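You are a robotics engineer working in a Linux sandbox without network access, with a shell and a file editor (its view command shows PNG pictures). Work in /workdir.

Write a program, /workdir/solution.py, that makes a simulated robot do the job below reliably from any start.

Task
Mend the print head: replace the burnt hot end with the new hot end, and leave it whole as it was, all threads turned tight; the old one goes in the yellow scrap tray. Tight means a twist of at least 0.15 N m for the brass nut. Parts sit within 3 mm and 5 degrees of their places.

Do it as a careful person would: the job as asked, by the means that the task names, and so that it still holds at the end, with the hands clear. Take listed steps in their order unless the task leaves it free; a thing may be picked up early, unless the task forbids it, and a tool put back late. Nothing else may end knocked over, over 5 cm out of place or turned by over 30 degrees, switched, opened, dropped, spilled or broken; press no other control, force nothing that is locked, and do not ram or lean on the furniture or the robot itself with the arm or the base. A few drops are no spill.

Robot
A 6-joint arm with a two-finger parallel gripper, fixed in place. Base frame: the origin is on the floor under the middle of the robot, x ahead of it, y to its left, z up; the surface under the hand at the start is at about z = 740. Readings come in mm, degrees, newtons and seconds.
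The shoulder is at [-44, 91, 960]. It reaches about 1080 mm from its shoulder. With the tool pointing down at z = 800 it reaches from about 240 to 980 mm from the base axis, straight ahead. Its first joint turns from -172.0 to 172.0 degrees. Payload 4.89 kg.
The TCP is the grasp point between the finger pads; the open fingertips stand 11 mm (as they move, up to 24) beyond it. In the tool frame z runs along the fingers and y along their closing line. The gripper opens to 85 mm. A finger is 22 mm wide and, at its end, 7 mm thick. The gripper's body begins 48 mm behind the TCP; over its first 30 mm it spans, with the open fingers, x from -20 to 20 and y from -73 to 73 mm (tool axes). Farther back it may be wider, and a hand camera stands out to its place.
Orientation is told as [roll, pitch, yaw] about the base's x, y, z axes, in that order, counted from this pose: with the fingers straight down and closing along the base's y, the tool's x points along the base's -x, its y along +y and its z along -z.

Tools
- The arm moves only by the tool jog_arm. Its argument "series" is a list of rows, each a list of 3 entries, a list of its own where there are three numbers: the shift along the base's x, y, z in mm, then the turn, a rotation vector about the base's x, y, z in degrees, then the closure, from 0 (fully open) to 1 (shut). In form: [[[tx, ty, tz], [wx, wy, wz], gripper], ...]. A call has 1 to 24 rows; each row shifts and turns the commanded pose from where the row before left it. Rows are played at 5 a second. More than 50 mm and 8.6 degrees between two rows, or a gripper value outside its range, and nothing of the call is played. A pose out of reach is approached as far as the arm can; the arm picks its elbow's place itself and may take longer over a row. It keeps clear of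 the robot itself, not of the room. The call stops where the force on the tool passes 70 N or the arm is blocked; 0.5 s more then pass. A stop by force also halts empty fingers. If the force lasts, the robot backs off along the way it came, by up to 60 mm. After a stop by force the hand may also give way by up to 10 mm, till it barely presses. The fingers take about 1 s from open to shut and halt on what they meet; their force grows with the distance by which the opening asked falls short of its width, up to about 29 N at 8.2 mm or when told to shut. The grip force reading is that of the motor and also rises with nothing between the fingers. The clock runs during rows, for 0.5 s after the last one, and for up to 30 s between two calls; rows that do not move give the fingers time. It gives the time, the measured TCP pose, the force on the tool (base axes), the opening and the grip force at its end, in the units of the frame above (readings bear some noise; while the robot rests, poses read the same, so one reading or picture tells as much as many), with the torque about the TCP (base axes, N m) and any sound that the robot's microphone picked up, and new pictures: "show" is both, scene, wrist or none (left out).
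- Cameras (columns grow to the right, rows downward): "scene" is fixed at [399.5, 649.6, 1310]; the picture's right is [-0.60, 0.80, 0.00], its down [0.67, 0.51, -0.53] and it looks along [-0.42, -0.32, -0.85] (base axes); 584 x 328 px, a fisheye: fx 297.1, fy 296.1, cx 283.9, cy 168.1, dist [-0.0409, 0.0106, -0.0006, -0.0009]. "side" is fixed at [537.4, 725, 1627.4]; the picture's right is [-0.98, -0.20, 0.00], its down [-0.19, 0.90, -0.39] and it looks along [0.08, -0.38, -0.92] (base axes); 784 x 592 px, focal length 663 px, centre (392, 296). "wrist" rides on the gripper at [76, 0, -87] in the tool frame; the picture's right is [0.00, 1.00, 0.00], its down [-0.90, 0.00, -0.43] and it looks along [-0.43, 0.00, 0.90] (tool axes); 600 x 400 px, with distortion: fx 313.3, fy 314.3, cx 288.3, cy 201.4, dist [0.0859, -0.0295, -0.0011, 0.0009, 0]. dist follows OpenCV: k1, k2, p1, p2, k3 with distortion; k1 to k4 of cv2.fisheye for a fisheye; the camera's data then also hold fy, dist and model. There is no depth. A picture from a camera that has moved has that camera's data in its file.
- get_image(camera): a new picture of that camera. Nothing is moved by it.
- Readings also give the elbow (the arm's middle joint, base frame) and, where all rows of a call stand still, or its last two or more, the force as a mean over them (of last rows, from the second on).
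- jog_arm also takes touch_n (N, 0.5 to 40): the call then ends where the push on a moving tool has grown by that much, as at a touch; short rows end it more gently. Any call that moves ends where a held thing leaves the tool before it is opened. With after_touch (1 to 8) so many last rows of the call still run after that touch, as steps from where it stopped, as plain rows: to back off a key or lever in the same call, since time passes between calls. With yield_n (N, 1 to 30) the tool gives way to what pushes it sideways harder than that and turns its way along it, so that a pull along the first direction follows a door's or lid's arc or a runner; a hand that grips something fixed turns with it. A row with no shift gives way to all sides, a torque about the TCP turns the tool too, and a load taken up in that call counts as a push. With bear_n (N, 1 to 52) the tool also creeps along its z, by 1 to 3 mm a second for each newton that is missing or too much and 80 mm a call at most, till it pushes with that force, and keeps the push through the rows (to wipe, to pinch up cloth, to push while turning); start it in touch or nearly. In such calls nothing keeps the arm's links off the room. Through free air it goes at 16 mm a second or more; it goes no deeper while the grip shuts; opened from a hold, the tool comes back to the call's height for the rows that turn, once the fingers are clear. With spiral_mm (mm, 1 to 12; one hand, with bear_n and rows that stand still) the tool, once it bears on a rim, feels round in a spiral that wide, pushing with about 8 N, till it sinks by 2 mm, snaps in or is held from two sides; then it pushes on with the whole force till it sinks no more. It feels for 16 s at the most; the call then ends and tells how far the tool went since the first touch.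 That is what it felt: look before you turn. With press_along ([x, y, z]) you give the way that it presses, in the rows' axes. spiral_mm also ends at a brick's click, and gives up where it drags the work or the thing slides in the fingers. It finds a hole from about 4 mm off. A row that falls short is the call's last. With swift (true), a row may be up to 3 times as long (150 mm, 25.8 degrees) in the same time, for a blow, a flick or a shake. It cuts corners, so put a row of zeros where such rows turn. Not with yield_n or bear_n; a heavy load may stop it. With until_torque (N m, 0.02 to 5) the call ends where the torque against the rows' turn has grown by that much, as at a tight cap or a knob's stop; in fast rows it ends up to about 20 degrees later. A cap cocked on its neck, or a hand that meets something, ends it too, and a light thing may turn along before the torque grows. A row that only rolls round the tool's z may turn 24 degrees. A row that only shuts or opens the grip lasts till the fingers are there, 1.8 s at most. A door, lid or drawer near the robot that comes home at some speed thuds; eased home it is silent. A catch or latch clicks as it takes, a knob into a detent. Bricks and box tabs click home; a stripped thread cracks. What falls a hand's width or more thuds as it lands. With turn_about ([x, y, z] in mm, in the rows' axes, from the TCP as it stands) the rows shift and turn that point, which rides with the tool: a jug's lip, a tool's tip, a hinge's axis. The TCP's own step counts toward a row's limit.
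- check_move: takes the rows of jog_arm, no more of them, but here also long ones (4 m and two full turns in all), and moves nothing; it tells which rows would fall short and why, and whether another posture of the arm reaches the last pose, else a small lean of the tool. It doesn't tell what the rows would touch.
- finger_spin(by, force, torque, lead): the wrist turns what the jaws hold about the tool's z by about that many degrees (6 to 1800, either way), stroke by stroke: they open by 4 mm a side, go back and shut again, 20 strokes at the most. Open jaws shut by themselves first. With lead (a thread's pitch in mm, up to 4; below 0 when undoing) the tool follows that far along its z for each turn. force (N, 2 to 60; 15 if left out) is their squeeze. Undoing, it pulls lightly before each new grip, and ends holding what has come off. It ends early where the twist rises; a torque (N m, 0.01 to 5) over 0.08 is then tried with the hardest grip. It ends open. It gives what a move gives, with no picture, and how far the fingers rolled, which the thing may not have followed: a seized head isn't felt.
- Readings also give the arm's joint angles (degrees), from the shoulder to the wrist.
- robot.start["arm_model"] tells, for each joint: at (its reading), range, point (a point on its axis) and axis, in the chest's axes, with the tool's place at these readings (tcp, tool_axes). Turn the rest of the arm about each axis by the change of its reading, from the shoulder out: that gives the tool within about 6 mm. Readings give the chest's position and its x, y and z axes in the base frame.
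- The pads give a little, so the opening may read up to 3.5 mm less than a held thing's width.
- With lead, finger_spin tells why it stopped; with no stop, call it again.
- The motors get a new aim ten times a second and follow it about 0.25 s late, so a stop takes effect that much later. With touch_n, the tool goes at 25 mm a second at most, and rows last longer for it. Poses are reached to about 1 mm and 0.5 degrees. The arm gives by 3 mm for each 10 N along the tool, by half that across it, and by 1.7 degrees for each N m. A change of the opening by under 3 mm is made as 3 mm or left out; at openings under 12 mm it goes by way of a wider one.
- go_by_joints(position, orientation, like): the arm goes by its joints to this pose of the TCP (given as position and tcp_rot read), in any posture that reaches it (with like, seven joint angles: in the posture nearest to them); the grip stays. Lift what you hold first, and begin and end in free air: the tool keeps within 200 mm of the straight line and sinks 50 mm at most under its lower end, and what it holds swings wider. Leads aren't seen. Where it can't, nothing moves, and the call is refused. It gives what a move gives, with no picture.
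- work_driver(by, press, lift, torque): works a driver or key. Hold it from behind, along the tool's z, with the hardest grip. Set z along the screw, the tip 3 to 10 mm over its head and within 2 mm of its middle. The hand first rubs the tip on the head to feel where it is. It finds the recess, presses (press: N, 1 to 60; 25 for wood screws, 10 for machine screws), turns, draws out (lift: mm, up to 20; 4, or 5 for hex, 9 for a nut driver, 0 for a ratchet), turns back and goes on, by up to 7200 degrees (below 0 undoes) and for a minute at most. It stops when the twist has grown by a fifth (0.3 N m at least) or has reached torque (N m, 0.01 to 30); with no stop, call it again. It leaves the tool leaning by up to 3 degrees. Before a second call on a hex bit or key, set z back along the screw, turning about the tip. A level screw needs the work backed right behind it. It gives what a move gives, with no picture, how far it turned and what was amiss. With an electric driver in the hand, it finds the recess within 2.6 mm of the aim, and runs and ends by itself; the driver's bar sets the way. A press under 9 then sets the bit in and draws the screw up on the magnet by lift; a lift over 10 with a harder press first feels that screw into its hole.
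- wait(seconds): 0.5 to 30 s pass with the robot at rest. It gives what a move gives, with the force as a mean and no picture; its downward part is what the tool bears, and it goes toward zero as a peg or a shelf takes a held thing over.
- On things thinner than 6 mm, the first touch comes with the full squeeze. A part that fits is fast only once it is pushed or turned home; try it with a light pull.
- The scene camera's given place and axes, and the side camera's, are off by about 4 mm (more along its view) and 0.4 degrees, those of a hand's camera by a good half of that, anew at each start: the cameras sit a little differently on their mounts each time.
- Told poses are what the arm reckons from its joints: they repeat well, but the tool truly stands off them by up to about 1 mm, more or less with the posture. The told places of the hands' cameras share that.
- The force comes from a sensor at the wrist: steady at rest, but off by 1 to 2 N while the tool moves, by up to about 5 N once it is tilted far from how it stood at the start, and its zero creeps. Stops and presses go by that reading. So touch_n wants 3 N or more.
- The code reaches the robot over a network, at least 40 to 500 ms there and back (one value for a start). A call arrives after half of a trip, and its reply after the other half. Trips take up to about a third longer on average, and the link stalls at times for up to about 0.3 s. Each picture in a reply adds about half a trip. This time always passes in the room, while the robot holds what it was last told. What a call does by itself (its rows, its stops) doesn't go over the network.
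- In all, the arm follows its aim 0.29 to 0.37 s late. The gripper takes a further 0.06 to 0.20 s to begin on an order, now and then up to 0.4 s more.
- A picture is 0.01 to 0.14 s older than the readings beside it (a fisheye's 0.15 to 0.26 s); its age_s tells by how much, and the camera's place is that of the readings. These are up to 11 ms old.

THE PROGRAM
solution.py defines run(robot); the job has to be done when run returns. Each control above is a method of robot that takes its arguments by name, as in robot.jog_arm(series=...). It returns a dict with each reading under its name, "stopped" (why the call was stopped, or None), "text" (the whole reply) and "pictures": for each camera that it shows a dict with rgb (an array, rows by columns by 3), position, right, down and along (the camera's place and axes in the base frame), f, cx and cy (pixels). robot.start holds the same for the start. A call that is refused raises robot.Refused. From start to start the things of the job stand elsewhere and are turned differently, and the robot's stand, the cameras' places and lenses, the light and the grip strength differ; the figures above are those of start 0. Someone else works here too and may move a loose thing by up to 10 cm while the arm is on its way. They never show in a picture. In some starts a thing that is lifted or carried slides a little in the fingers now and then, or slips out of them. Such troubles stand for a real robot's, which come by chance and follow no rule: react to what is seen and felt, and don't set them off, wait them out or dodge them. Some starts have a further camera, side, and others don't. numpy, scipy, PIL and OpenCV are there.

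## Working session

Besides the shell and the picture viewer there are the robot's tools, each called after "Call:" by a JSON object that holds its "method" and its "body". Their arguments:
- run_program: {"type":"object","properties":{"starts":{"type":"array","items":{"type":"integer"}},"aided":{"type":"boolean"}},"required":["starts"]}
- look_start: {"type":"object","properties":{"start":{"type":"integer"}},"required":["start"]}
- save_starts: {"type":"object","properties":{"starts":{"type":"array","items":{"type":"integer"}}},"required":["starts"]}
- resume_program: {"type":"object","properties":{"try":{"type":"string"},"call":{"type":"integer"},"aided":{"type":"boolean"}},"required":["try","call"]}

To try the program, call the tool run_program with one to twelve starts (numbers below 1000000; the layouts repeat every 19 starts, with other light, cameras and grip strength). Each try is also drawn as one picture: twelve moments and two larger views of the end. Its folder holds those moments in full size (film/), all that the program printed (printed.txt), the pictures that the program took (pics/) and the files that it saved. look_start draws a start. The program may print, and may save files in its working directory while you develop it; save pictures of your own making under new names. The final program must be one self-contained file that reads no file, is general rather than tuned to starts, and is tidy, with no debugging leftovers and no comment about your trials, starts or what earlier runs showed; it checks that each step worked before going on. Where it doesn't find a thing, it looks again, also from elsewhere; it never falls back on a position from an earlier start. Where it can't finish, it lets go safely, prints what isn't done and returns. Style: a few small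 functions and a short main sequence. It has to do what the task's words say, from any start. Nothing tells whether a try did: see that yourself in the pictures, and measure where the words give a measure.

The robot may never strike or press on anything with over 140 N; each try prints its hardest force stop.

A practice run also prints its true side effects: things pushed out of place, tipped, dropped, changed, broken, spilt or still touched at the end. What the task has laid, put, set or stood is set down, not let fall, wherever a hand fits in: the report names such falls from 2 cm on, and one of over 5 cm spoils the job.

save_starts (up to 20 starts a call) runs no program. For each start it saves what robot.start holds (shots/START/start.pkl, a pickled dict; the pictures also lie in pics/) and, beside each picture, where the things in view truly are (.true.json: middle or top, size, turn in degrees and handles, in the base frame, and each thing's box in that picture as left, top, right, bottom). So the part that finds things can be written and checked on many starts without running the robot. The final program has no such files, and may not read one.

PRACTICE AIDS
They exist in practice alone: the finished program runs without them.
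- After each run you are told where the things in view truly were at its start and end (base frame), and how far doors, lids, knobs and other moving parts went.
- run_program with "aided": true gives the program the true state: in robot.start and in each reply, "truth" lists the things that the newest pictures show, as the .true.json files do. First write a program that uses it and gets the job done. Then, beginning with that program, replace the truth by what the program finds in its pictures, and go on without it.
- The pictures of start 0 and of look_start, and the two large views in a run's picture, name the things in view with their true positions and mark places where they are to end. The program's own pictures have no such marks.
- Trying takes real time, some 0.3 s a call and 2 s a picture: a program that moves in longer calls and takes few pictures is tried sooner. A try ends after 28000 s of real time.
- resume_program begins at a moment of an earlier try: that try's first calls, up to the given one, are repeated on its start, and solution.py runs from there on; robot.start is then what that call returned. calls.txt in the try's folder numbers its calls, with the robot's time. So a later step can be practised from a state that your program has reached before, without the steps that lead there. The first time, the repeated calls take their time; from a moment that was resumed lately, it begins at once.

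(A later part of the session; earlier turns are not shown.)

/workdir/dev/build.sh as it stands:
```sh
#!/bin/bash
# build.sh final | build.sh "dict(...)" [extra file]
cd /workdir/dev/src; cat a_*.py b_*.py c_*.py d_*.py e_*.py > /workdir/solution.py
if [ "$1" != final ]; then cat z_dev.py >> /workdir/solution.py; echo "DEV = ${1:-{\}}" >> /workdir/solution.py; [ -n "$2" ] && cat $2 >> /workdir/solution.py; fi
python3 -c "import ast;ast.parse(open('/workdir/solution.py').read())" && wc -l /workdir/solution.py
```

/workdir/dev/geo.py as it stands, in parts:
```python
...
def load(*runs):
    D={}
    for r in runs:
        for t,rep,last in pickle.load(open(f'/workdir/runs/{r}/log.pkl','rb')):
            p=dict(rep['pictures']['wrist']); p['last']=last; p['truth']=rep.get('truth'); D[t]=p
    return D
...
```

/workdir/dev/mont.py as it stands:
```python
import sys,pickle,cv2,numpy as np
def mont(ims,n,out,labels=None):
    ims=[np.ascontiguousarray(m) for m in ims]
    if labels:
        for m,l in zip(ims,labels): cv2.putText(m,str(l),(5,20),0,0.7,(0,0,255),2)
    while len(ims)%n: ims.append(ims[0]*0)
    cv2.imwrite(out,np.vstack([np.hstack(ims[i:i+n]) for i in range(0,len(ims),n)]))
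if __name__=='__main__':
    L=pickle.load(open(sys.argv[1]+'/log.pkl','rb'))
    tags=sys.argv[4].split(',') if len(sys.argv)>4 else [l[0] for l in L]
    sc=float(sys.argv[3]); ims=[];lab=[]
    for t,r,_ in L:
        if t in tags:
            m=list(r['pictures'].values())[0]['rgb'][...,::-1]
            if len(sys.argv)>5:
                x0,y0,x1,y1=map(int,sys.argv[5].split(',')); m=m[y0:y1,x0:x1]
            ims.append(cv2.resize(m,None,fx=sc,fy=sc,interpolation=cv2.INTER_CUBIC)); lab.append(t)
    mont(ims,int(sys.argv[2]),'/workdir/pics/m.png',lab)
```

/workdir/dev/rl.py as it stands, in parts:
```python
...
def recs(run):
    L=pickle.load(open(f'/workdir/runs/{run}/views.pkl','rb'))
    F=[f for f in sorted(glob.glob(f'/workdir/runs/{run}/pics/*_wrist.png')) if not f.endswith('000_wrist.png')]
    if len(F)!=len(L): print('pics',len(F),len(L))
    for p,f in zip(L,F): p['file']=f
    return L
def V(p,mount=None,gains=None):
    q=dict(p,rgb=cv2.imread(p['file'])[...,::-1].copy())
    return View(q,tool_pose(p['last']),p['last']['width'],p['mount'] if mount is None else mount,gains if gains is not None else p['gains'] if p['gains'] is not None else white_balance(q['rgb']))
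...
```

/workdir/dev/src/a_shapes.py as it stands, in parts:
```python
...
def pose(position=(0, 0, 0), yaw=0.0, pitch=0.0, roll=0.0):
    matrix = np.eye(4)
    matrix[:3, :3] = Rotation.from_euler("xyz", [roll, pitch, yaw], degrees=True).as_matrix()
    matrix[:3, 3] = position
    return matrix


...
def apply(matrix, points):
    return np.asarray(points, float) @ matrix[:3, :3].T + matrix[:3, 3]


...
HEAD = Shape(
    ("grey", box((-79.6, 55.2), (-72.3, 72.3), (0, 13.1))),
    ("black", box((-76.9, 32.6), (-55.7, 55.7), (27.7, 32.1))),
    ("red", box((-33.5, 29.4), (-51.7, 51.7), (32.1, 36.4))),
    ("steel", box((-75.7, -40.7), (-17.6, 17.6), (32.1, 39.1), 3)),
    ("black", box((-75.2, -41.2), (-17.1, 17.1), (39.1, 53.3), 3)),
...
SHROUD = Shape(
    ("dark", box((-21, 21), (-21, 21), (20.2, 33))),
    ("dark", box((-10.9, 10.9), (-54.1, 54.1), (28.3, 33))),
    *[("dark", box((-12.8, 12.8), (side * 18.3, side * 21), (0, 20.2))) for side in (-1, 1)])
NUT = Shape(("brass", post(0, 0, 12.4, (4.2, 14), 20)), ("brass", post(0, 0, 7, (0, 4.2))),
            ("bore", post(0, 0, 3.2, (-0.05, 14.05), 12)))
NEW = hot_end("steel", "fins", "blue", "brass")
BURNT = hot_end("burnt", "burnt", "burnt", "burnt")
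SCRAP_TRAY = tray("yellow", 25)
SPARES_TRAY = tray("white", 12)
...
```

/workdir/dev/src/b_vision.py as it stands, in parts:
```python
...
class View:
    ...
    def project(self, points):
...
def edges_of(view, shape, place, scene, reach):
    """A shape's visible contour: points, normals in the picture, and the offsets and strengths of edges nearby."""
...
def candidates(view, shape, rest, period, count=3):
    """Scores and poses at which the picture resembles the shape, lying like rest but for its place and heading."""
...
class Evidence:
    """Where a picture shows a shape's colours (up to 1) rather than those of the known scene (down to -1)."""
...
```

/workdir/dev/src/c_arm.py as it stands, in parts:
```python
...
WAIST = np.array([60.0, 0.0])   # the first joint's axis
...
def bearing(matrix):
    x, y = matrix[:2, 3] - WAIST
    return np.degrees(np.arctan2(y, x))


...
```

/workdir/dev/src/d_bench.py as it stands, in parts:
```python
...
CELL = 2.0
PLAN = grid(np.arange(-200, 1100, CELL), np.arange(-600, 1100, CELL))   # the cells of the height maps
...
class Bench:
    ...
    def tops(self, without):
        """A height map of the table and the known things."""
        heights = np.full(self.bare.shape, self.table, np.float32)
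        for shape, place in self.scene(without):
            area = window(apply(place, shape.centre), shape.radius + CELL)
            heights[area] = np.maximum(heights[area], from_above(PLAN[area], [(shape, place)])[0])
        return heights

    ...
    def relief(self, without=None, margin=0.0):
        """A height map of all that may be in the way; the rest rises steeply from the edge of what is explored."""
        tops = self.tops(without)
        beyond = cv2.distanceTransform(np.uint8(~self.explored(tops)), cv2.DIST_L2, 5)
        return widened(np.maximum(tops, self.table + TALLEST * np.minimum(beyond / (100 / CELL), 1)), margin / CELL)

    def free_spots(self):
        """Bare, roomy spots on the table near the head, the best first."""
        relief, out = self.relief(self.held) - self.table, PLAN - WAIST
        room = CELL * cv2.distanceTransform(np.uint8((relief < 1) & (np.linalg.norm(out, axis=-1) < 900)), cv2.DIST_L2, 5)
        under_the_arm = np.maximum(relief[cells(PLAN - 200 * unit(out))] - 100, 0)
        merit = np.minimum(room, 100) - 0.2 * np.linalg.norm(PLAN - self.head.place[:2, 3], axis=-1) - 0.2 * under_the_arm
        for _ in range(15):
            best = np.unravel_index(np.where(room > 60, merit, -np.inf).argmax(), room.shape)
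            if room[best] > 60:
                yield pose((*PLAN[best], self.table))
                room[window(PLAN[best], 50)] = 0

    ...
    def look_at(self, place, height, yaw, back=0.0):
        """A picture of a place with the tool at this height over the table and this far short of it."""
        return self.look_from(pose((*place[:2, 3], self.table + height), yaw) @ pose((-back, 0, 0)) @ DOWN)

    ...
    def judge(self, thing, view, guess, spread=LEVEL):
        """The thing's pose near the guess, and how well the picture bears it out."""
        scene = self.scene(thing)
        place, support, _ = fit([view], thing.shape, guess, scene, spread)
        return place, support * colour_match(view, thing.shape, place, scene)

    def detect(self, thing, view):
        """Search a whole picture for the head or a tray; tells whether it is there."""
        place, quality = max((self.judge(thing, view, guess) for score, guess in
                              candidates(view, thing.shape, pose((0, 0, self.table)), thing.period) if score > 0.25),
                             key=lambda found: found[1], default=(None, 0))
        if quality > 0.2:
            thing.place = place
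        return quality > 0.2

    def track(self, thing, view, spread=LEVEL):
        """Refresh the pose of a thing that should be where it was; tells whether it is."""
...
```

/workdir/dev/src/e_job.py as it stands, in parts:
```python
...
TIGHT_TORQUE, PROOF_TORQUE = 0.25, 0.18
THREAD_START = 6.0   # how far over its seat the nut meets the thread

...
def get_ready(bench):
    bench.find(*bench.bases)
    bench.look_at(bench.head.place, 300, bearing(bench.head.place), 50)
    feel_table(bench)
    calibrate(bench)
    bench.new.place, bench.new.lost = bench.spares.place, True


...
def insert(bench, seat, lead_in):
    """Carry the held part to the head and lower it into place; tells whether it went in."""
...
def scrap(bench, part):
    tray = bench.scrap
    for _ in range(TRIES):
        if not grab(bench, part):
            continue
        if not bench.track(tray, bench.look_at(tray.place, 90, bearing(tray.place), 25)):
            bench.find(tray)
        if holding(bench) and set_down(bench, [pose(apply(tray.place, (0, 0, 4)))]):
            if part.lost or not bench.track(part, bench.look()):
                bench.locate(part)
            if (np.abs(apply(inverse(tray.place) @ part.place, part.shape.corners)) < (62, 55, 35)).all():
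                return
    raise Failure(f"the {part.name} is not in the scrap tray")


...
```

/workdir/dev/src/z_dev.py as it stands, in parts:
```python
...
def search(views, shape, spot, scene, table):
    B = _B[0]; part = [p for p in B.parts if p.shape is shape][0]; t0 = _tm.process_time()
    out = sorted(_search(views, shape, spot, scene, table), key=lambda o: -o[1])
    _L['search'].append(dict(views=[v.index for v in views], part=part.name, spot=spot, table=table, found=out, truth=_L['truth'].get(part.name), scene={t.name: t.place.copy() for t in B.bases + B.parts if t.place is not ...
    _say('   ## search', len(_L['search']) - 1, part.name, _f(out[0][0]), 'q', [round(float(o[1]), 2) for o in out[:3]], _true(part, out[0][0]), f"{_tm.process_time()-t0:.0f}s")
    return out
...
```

View /workdir/pics/m.png

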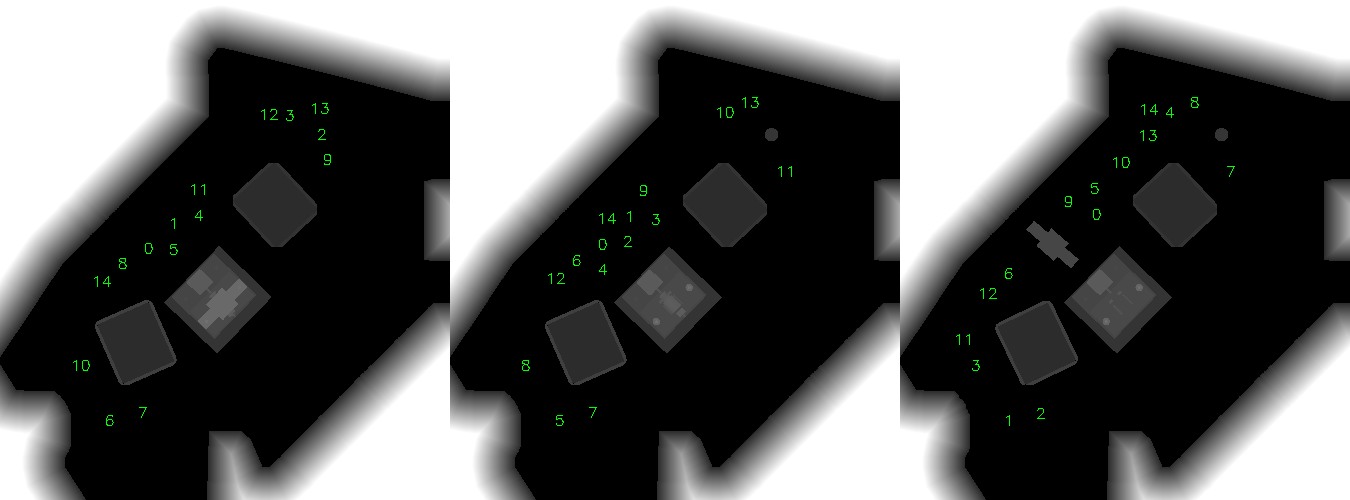

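```bash
cd /workdir/dev; python3 - <<'E'
s=open('src/d_bench.py').read()
a=s.index("        relief, out = self.relief(self.held)"); b=s.index("        for _ in range(15):")
s=s[:a]+'''        tops = self.tops(self.held)
        explored = self.explored(tops)
        room, inland = (CELL * cv2.distanceTransform(np.uint8(area), cv2.DIST_L2, 5)
                        for area in (explored & (tops < self.table + 1), explored))
        room[np.linalg.norm(PLAN - WAIST, axis=-1) > 850] = 0
        merit = np.minimum(room, 90) + 0.3 * np.minimum(inland, 200) - 0.2 * np.linalg.norm(PLAN - self.head.place[:2, 3], axis=-1)
'''+s[b:]
s=s.replace('''        """Search a whole picture for the head or a tray; tells whether it is there."""
        place, quality = max((self.judge(thing, view, guess) for score, guess in
                              candidates(view, thing.shape, pose((0, 0, self.table)), thing.period) if score > 0.25),
                             key=lambda found: found[1], default=(None, 0))''','''        """Search a whole picture for a thing that lies flat, that high over the table; tells whether it is there."""
        guesses = candidates(view, thing.shape, pose((0, 0, self.table + height)), thing.period)
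        place, quality = max((self.judge(thing, view, guess) for score, guess in guesses if score > 0.25),
                             key=lambda found: found[1], default=(None, 0))''').replace("def detect(self, thing, view):","def detect(self, thing, view, height=0.0):")
open('src/d_bench.py','w').write(s)
s=open('src/e_job.py').read()
s=s.replace('''    bench.new.place, bench.new.lost = bench.spares.place, True
''','''    view = bench.look_at(bench.spares.place, 150, bearing(bench.spares.place), 20)
    bench.track(bench.spares, view)
    if not bench.detect(bench.new, view, TRAY_FLOOR + 11.2):
        bench.new.place, bench.new.lost = bench.spares.place, True
''').replace("(0, 0, 4)","(0, 0, TRAY_FLOOR)").replace("THREAD_START = 6.0 ","TRAY_FLOOR = 4.0\nTHREAD_START = 6.0 ")
open('src/e_job.py','w').write(s)
E
./build.sh "dict(drop=0.8, most=1)"
```

```text
1317 /workdir/solution.py
```

Call:
{"method": "run_program", "body": {"starts": [0,1,2,3], "aided": true}}

```text
start 0: the program ran to its end; ended at 433 s after 108 calls; force stops 0; side effects: none; picture: runs/018_start0/film.png
truly, at the start (base frame, mm): spare print head middle [563.0, 331.0, 780.0], turned 109.0 degrees; new hot end middle [740.0, 220.0, 755.0], turned 137.0 degrees; fan shroud middle [575.0, 334.0, 795.0], turned 109.0 degrees; brass nut middle [561.0, 375.0, 819.0], turned 109.0 degrees; burnt hot end middle [578.0, 336.0, 787.0], turned 109.0 degrees; yellow scrap tray top [472.0, 534.0, 744.0], turned 130.0 degrees; yellow scrap tray middle [472.0, 534.0, 752.0], turned 130.0 degrees; yellow t-shirt middle [266.0, 693.0, 771.0], its own corners (two of the hem, then the upper outer ends) [[223.0, 689.0, 742.0], [272.0, 723.0, 741.0], [305.0, 777.0, 741.0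], [259.0, 634.0, 741.0]], the middle of its top edge [317.0, 722.0, 762.0], 20% lying open; leaflet middle [398.0, 182.0, 873.0], turned 136.0 degrees
truly, at the end (base frame, mm): 
The print head is not mended: the burnt hot end lies where the fingers cannot get at it
t 433 cpu 23 pics 23 drop@51 drop@91

start 1: the program ran to its end; ended at 327 s after 56 calls; force stops 0; side effects: none; picture: runs/018_start1/film.png
truly, at the start (base frame, mm): spare print head middle [533.0, 478.0, 780.0], turned 152.0 degrees; new hot end middle [670.0, 374.0, 755.0], turned 134.0 degrees; fan shroud middle [539.0, 488.0, 795.0], turned 152.0 degrees; brass nut middle [501.0, 509.0, 819.0], turned 152.0 degrees; burnt hot end middle [540.0, 492.0, 787.0], turned 152.0 degrees; yellow scrap tray top [395.0, 664.0, 744.0], turned 118.0 degrees; leaflet middle [333.0, 310.0, 873.0], turned 138.0 degrees; spares tray middle [676.0, 379.0, 746.0], turned 134.0 degrees
truly, at the end (base frame, mm): spare print head middle [533.0, 478.0, 780.0], turned 152.0 degrees; new hot end middle [670.0, 374.0, 755.0], turned 134.0 degrees; fan shroud middle [539.0, 488.0, 795.0], turned 152.0 degrees; brass nut middle [540.0, 538.0, 766.0], turned -23.0 degrees; burnt hot end middle [540.0, 492.0, 787.0], turned 152.0 degrees; yellow scrap tray top [395.0, 664.0, 744.0], turned 118.0 degrees; yellow scrap tray middle [395.0, 664.0, 752.0], turned 118.0 degrees; spares tray middle [676.0, 379.0, 746.0], turned 134.0 degrees; leaflet middle [333.0, 310.0, 873.0], turned 138.0 degrees
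The print head is not mended: the brass nut lies where the fingers cannot get at it
t 327 cpu 15 pics 13 drop@40

start 2: the program ran to its end; ended at 1131 s after 416 calls; force stops 0; side effects: none; picture: runs/018_start2/film.png
truly, at the start (base frame, mm): spare print head middle [584.0, 551.0, 780.0], turned 175.0 degrees; new hot end middle [734.0, 400.0, 755.0], turned 130.0 degrees; fan shroud middle [585.0, 563.0, 795.0], turned 175.0 degrees; brass nut middle [542.0, 567.0, 819.0], turned 175.0 degrees; burnt hot end middle [586.0, 567.0, 787.0], turned 175.0 degrees; yellow scrap tray top [432.0, 703.0, 744.0], turned 144.0 degrees; yellow t-shirt middle [231.0, 870.0, 771.0], its own corners (two of the hem, then the upper outer ends) [[188.0, 866.0, 742.0], [236.0, 900.0, 741.0], [269.0, 954.0, 741.0], [223.0, 810.0, 741.0]], the middle of its top edge [282.0, 898.0, 762.0], 20% lying open
truly, at the end (base frame, mm): spare print head middle [584.0, 551.0, 780.0], turned 175.0 degrees; new hot end middle [586.0, 567.0, 787.0], turned 173.0 degrees; fan shroud middle [578.0, 394.0, 756.0], turned 112.0 degrees; brass nut middle [574.0, 396.0, 747.0], turned 91.0 degrees; burnt hot end middle [431.0, 702.0, 755.0], turned -28.0 degrees; yellow scrap tray top [432.0, 703.0, 744.0], turned 144.0 degrees; leaflet middle [393.0, 329.0, 873.0], turned 133.0 degrees; spares tray middle [741.0, 404.0, 746.0], turned 131.0 degrees; yellow scrap tray middle [432.0, 703.0, 752.0], turned 144.0 degrees
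The print head is not mended: the fan shroud is not fitted
t 1131 cpu 119 pics 112 drop@40 drop@76 drop@115 drop@181

start 3: the program ran to its end; ended at 1188 s after 445 calls; force stops 0; side effects: none; picture: runs/018_start3/film.png
truly, at the start (base frame, mm): spare print head middle [615.0, 417.0, 780.0], turned 112.0 degrees; new hot end middle [780.0, 335.0, 755.0], turned 139.0 degrees; fan shroud middle [626.0, 422.0, 795.0], turned 112.0 degrees; brass nut middle [610.0, 462.0, 819.0], turned 112.0 degrees; burnt hot end middle [630.0, 423.0, 787.0], turned 112.0 degrees; yellow scrap tray top [492.0, 603.0, 744.0], turned 137.0 degrees; leaflet middle [417.0, 280.0, 873.0], turned 135.0 degrees; yellow scrap tray middle [492.0, 603.0, 752.0], turned 137.0 degrees; spares tray middle [785.0, 341.0, 746.0], turned 139.0 degrees
truly, at the end (base frame, mm): spare print head middle [615.0, 417.0, 780.0], turned 112.0 degrees; new hot end middle [630.0, 423.0, 787.0], turned 112.0 degrees; fan shroud middle [779.0, 512.0, 756.0], turned 118.0 degrees; brass nut middle [744.0, 503.0, 747.0], turned 3.0 degrees; burnt hot end middle [493.0, 602.0, 755.0], turned -35.0 degrees; yellow scrap tray top [492.0, 603.0, 744.0], turned 137.0 degrees; spares tray middle [785.0, 341.0, 746.0], turned 139.0 degrees; yellow scrap tray middle [492.0, 603.0, 752.0], turned 137.0 degrees; leaflet middle [414.0, 278.0, 873.0], turned 135.0 degrees
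solution.py:1154: UserWarning: Gimbal lock detected. Setting third angle to zero since it is not possible to uniquely determine all angles.
  if grab(bench, part) and set_down(bench, bench.free_spots()):
The print head is not mended: the fan shroud is not fitted
t 1188 cpu 145 pics 118 drop@37 drop@76 moved leaflet@122 drop@207 spiral new
```

```bash
cd /workdir; cat > dev/ev <<'E'
#!/bin/bash
for r in "$@"; do echo "== $r"; grep '##' /workdir/runs/$r/dev.txt | sed 's/ *## //; s/, /,/g; s/\.0\([],]\)/\1/g; s/-0\([],]\)/0\1/g; s/ hot end//; s/fan //; s/brass //' | cut -c1-140; done
E
chmod +x dev/ev; dev/ev 018_start{0,1,2,3}
```

```text
== 018_start0
51DROP ('shroud','put_aside') [675.6,490.6,819.6] 0.0
search 0 shroud (694.9,453,772.9|-52 t180) q [0.48,0.48,0.48] true yaw 19 t0 err [120,119,-38.6] 4s
grasp shroud w 42 tilt 0 cost 400 up [0,0,-1] laytilt 0 0s
91DROP ('burnt','scrap') [457,515.1,829.5] 0.0
search 1 burnt (424.3,546.6,755.6|-152 t96) q [0.2,0.2,0.19] true yaw 19 t0 err [-151.1,213.1,-31.3] 5s
== 018_start1
40DROP ('nut','put_aside') [536.1,548.6,845.2] 0.0
search 0 nut (537.3,533.1,765.4|69 t90) q [0.4,0.4,0.32] true yaw -113 t90 err [-0.1,1.6,-0.6] 6s
== 018_start2
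40DROP ('nut','put_aside') [625.1,449.5,833.1] 0.0
search 0 nut (639.3,379.6,758.0|-102 t176) q [0.53,0.52,0.52] true yaw 87 t0 err [-0.7,-0.9,4.1] 5s
grasp nut w 25 tilt 4 cost 403 up [-0.1,0,-1] laytilt 4 0s
76DROP ('shroud','put_aside') [584.9,561.9,839.2] 0.0
search 1 shroud (583.6,547.9,784.1|84 t28) q [0.18,0.16,0.16] true yaw 85 t0 err [-0.8,-7.3,3.6] 4s
grasp shroud w 42 tilt 18 cost 5 up [0,0,1] laytilt 10 0s
115DROP ('burnt','scrap') [419.9,677.5,830.5] 0.0
search 2 burnt (707.8,527.6,751.1|123 t19) q [0.09,0.08,0.08] true yaw 24 t78 err [291.8,-146.4,-3.8] 4s
search 3 burnt (410.5,675,757.1|-152 t134) q [0.15,0.15,0.15] true yaw 24 t78 err [-0.2,-0.5,2.3] 3s
grasp burnt w 22 tilt 4 cost 402 up [0.1,-0.7,-0.7] laytilt 4 0s
search 4 burnt (433,704.2,755.8|61 t109) q [0.19,0.19,0.18] true yaw -118 t79 err [0.4,-1,0.9] 4s
181DROP ('new','refit') [730.8,395.7,789.2] 0.0
search 5 new (720.3,520,763.2|-55 t148) q [0,0,0] true yaw 39 t0 err [-16.4,124.1,9] 5s
search 6 new (572.3,387.4,767.5|-1 t84) q [0,0,0] true yaw 39 t0 err [-162.3,-9.8,9.3] 4s
search 7 new (710.7,536.3,766.7|144 t160) q [0,0,0] true yaw 39 t0 err [-21.6,135.1,12.5] 4s
search 8 new (482.7,328.8,769.9|-178 t7) q [0.01,0,0] true yaw 39 t0 err [-255.9,-70.3,15.3] 4s
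search 9 new (713.1,530.6,765.0|-155 t72) q [0,0,0] true yaw 39 t0 err [-24.1,133,7.6] 3s
search 10 new (758.4,410.8,754.7|39 t2) q [0.42,0,0] true yaw 40 t0 err [0.1,-0.9,-0.2] 4s
search 11 shroud (732.4,541.5,752.3|39 t68) q [0.48,0.48,0.48] true yaw 39 t68 err [-0.5,-1.2,0.4] 5s
grasp shroud w 42 tilt 28 cost 20 up [0,0,1] laytilt 40 0s
search 12 shroud (557.6,385.5,783.5|22 t131) q [0.17,0.17,0.17] true yaw 22 t0 err [-7.7,-2.9,16.8] 4s
grasp shroud w 42 tilt 11 cost 215 up [-1,0,0] laytilt 30 0s
search 13 shroud (557.8,385.5,784.0|22 t131) q [0.17,0.13,0.13] true yaw 22 t0 err [-7.7,-3.9,17.1] 4s
grasp shroud w 42 tilt 1 cost 220 up [-1,0,0] laytilt 40 0s
search 14 shroud (558,385.7,783.5|22 t131) q [0.17,0.12,0.09] true yaw 22 t0 err [-7.4,-3.7,16.8] 4s
grasp shroud w 42 tilt 21 cost 210 up [-1,0,0] laytilt 20 0s
search 15 shroud (557.9,385.5,783.8|22 t131) q [0.17,0.16,0.16] true yaw 22 t0 err [-7.6,-3.8,17] 4s
grasp shroud w 42 tilt 31 cost 205 up [-1,0,0] laytilt 10 0s
search 16 shroud (597.6,401.5,779.6|-158 t123) q [0.16,0.16,0.15] true yaw 22 t0 err [7.7,2.4,14.6] 4s
grasp shroud w 42 tilt 3 cost 215 up [-1,0,0] laytilt 30 0s
search 17 shroud (597.1,401.1,781.4|-158 t126) q [0.15,0.12,0.12] true yaw 22 t0 err [6.7,2.1,15.7] 3s
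grasp shroud w 42 tilt 6 cost 215 up [-1,0,0] laytilt 30 0s
search 18 shroud (557.9,385.7,783.2|22 t129) q [0.17,0.17,0.16] true yaw 22 t0 err [-8.2,-3.6,16.7] 4s
grasp shroud w 42 tilt 9 cost 215 up [-1,0,0] laytilt 30 0s
== 018_start3
37DROP ('nut','put_aside') [656.2,473.8,838] 0.0
search 0 nut (639.9,475.1,793.1|-148 t125) q [0.39,0.38,0.38] true yaw 11 t0 err [0.5,1.5,6] 9s
grasp nut w 25 tilt 6 cost 234 up [-0.9,0.5,0] laytilt 40 0s
76DROP ('shroud','put_aside') [740.6,485.6,821.7] 0.0
search 1 shroud (672.9,473,781.7|-1 t125) q [0.2,0.2,0.2] true yaw -1 t0 err [-8.7,-0.2,16.1] 3s
grasp shroud w 42 tilt 15 cost 210 up [-1,0,0] laytilt 20 0s
search 2 shroud (669.5,469.5,787.9|-177 t122) q [0.21,0.2,0.2] true yaw -1 t0 err [-12.7,-2.5,23.1] 5s
grasp shroud w 42 tilt 33 cost 200 up [1,0,0] laytilt 0 0s
MOVED leaflet [417,280,873] 135.0 -> [414,278,873] 135.0
search 3 shroud (676.9,482,782.4|-5 t127) q [0.19,0.19,0.15] true yaw -5 t0 err [-8.9,-0.1,16.5] 5s
grasp shroud w 42 tilt 27 cost 205 up [-1,0,0] laytilt 10 0s
search 4 shroud (676.5,482,781.6|175 t125) q [0.18,0.15,0.14] true yaw -5 t0 err [-9,-0.1,16.3] 3s
grasp shroud w 42 tilt 15 cost 210 up [1,0,0] laytilt 20 0s
search 5 shroud (676.5,483,782.1|-6 t125) q [0.18,0.17,0.14] true yaw -6 t0 err [-9.1,-0.3,16.6] 4s
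grasp shroud w 42 tilt 5 cost 215 up [-1,0,0] laytilt 30 0s
search 6 shroud (672.4,479.2,787.8|-2 t123) q [0.19,0.19,0.19] true yaw -6 t0 err [-12.8,-1.8,22.9] 4s
grasp shroud w 42 tilt 34 cost 200 up [-1,0,0] laytilt 0 0s
207DROP ('burnt','scrap') [539.6,525.3,830.9] 0.0
search 7 burnt (538.8,493.1,755.5|14 t88) q [0.38,0.37,0.37] true yaw 22 t90 err [-0.9,-0.1,0.4] 6s
grasp burnt w 22 tilt 5 cost 5 up [0,1,0] laytilt 10 0s
search 8 burnt (772.1,501,766.7|132 t172) q [0.06,0.06,0.06] true yaw -125 t88 err [281.4,-103.7,11.3] 4s
search 9 burnt (494.7,605,757.1|-122 t88) q [0.18,0.17,0.16] true yaw -125 t88 err [-0.4,0.1,2.1] 4s
search 10 shroud (757.6,501,783.1|28 t126) q [0.16,0.13,0.13] true yaw 28 t0 err [-8.6,-3.9,17.3] 3s
grasp shroud w 42 tilt 4 cost 220 up [-1,0,0] laytilt 40 0s
search 11 shroud (757.3,501,782.3|28 t124) q [0.16,0.12,0.1] true yaw 28 t0 err [-8.6,-3.7,17] 4s
grasp shroud w 42 tilt 4 cost 215 up [-1,0,0] laytilt 30 0s
search 12 shroud (757.9,501.2,783.6|-152 t126) q [0.16,0.13,0.13] true yaw 28 t0 err [-8.3,-4.6,17.8] 4s
grasp shroud w 42 tilt 4 cost 220 up [1,0,0] laytilt 40 0s
search 13 shroud (757.8,501.2,782.6|28 t125) q [0.17,0.15,0.14] true yaw 28 t0 err [-8.2,-4.5,17.1] 4s
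grasp shroud w 42 tilt 5 cost 215 up [-1,0,0] laytilt 30 1s
search 14 shroud (757,500.6,772.2|28 t106) q [0.14,0.13,0.13] true yaw 28 t0 err [-8,-4,11.6] 3s
search 15 shroud (757.1,500.5,771.5|28 t105) q [0.13,0.13,0.12] true yaw 28 t0 err [-7.9,-4.1,11.2] 4s
search 16 shroud (758,501.7,783.2|-152 t126) q [0.18,0.15,0.13] true yaw 28 t0 err [-9.2,-4.1,17.4] 4s
grasp shroud w 42 tilt 4 cost 220 up [1,0,0] laytilt 40 0s
search 17 shroud (758.7,501.3,782.5|28 t125) q [0.17,0.13,0.12] true yaw 28 t0 err [-8.3,-4.4,17.1] 4s
grasp shroud w 42 tilt 5 cost 215 up [-1,0,0] laytilt 30 0s
search 18 shroud (758.6,501.6,783.0|28 t125) q [0.16,0.15,0.13] true yaw 28 t0 err [-8.5,-4.1,17.6] 4s
grasp shroud w 42 tilt 5 cost 215 up [-1,0,0] laytilt 30 0s
search 19 shroud (758.9,501.5,782.6|-152 t125) q [0.17,0.13,0.11] true yaw 28 t0 err [-8.1,-4.1,17.1] 3s
grasp shroud w 42 tilt 5 cost 215 up [1,0,0] laytilt 30 0s
```

```bash
cd /workdir; cat >> dev/rl.py <<'E'
SHAPES={'print head':HEAD,'scrap tray':SCRAP_TRAY,'spares tray':SPARES_TRAY,'brass nut':NUT,'fan shroud':SHROUD,'burnt hot end':BURNT,'new hot end':NEW}
_rc={}
def case(run,k):
    if run not in _rc: _rc[run]=recs(run),pickle.load(open(f'/workdir/runs/{run}/search.pkl','rb'))
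    L,S=_rc[run]; s=dict(S[k]); s['V']=[V(L[i]) for i in s['views']]; s['shape']=SHAPES[s['part']]; s['S']=[(SHAPES[n],p) for n,p in s['scene'].items()]
    return s
def crop(v,img,c,half,size=250):
    u=v.project(np.array(c,float)); h=half*313/np.linalg.norm(v.eye-c); k=size/(2*h)
    M=np.array([[k,0,size/2-k*u[0]],[0,k,size/2-k*u[1]]])
    return cv2.warpAffine(img,M,(size,size),flags=cv2.INTER_LINEAR),M
def rgb8(v): return (255*(np.clip(v.image[...,::-1]-20,0,255)/255.)**0.7).astype(np.uint8)
def draw(v,m,M,shape,place,scene,col=(0,255,0)):
    e=edges_of(v,shape,place,scene,3)
    if e is None: return
    good=(e[3]*(abs(e[2])<1)).max(1)>0.15
    for u,g in zip(v.project(apply(place,e[0]))@M[:,:2].T+M[:,2],good): cv2.circle(m,(int(u[0]*16),int(u[1]*16)),14,col if g else (255,0,255),-1,cv2.LINE_AA,4)
E
cat > /tmp/h.py <<'E'
import sys; sys.path.insert(0,'/workdir/dev')
from rl import *
ims=[]
for run,k in eval(sys.argv[1]):
    s=case(run,k); c=apply(s['found'][0][0],s['shape'].centre); row=[]
    for v in s['V'][:3]:
        m,M=crop(v,rgb8(v),c,s['shape'].radius*1.3+8); draw(v,m,M,s['shape'],s['found'][0][0],s['S']); ims.append(m)
        e=Evidence(v,s['shape'],s['S']).image; ims.append(crop(v,np.uint8(np.dstack([e*127+127]*3)),c,s['shape'].radius*1.3+8)[0])
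mont(ims,6,'pics/m.png')
E
python3 /tmp/h.py "[('018_start3',1),('018_start2',1),('018_start3',0),('018_start1',0),('018_start2',3),('017_start6',0)]"
```

```text
(no output)
```

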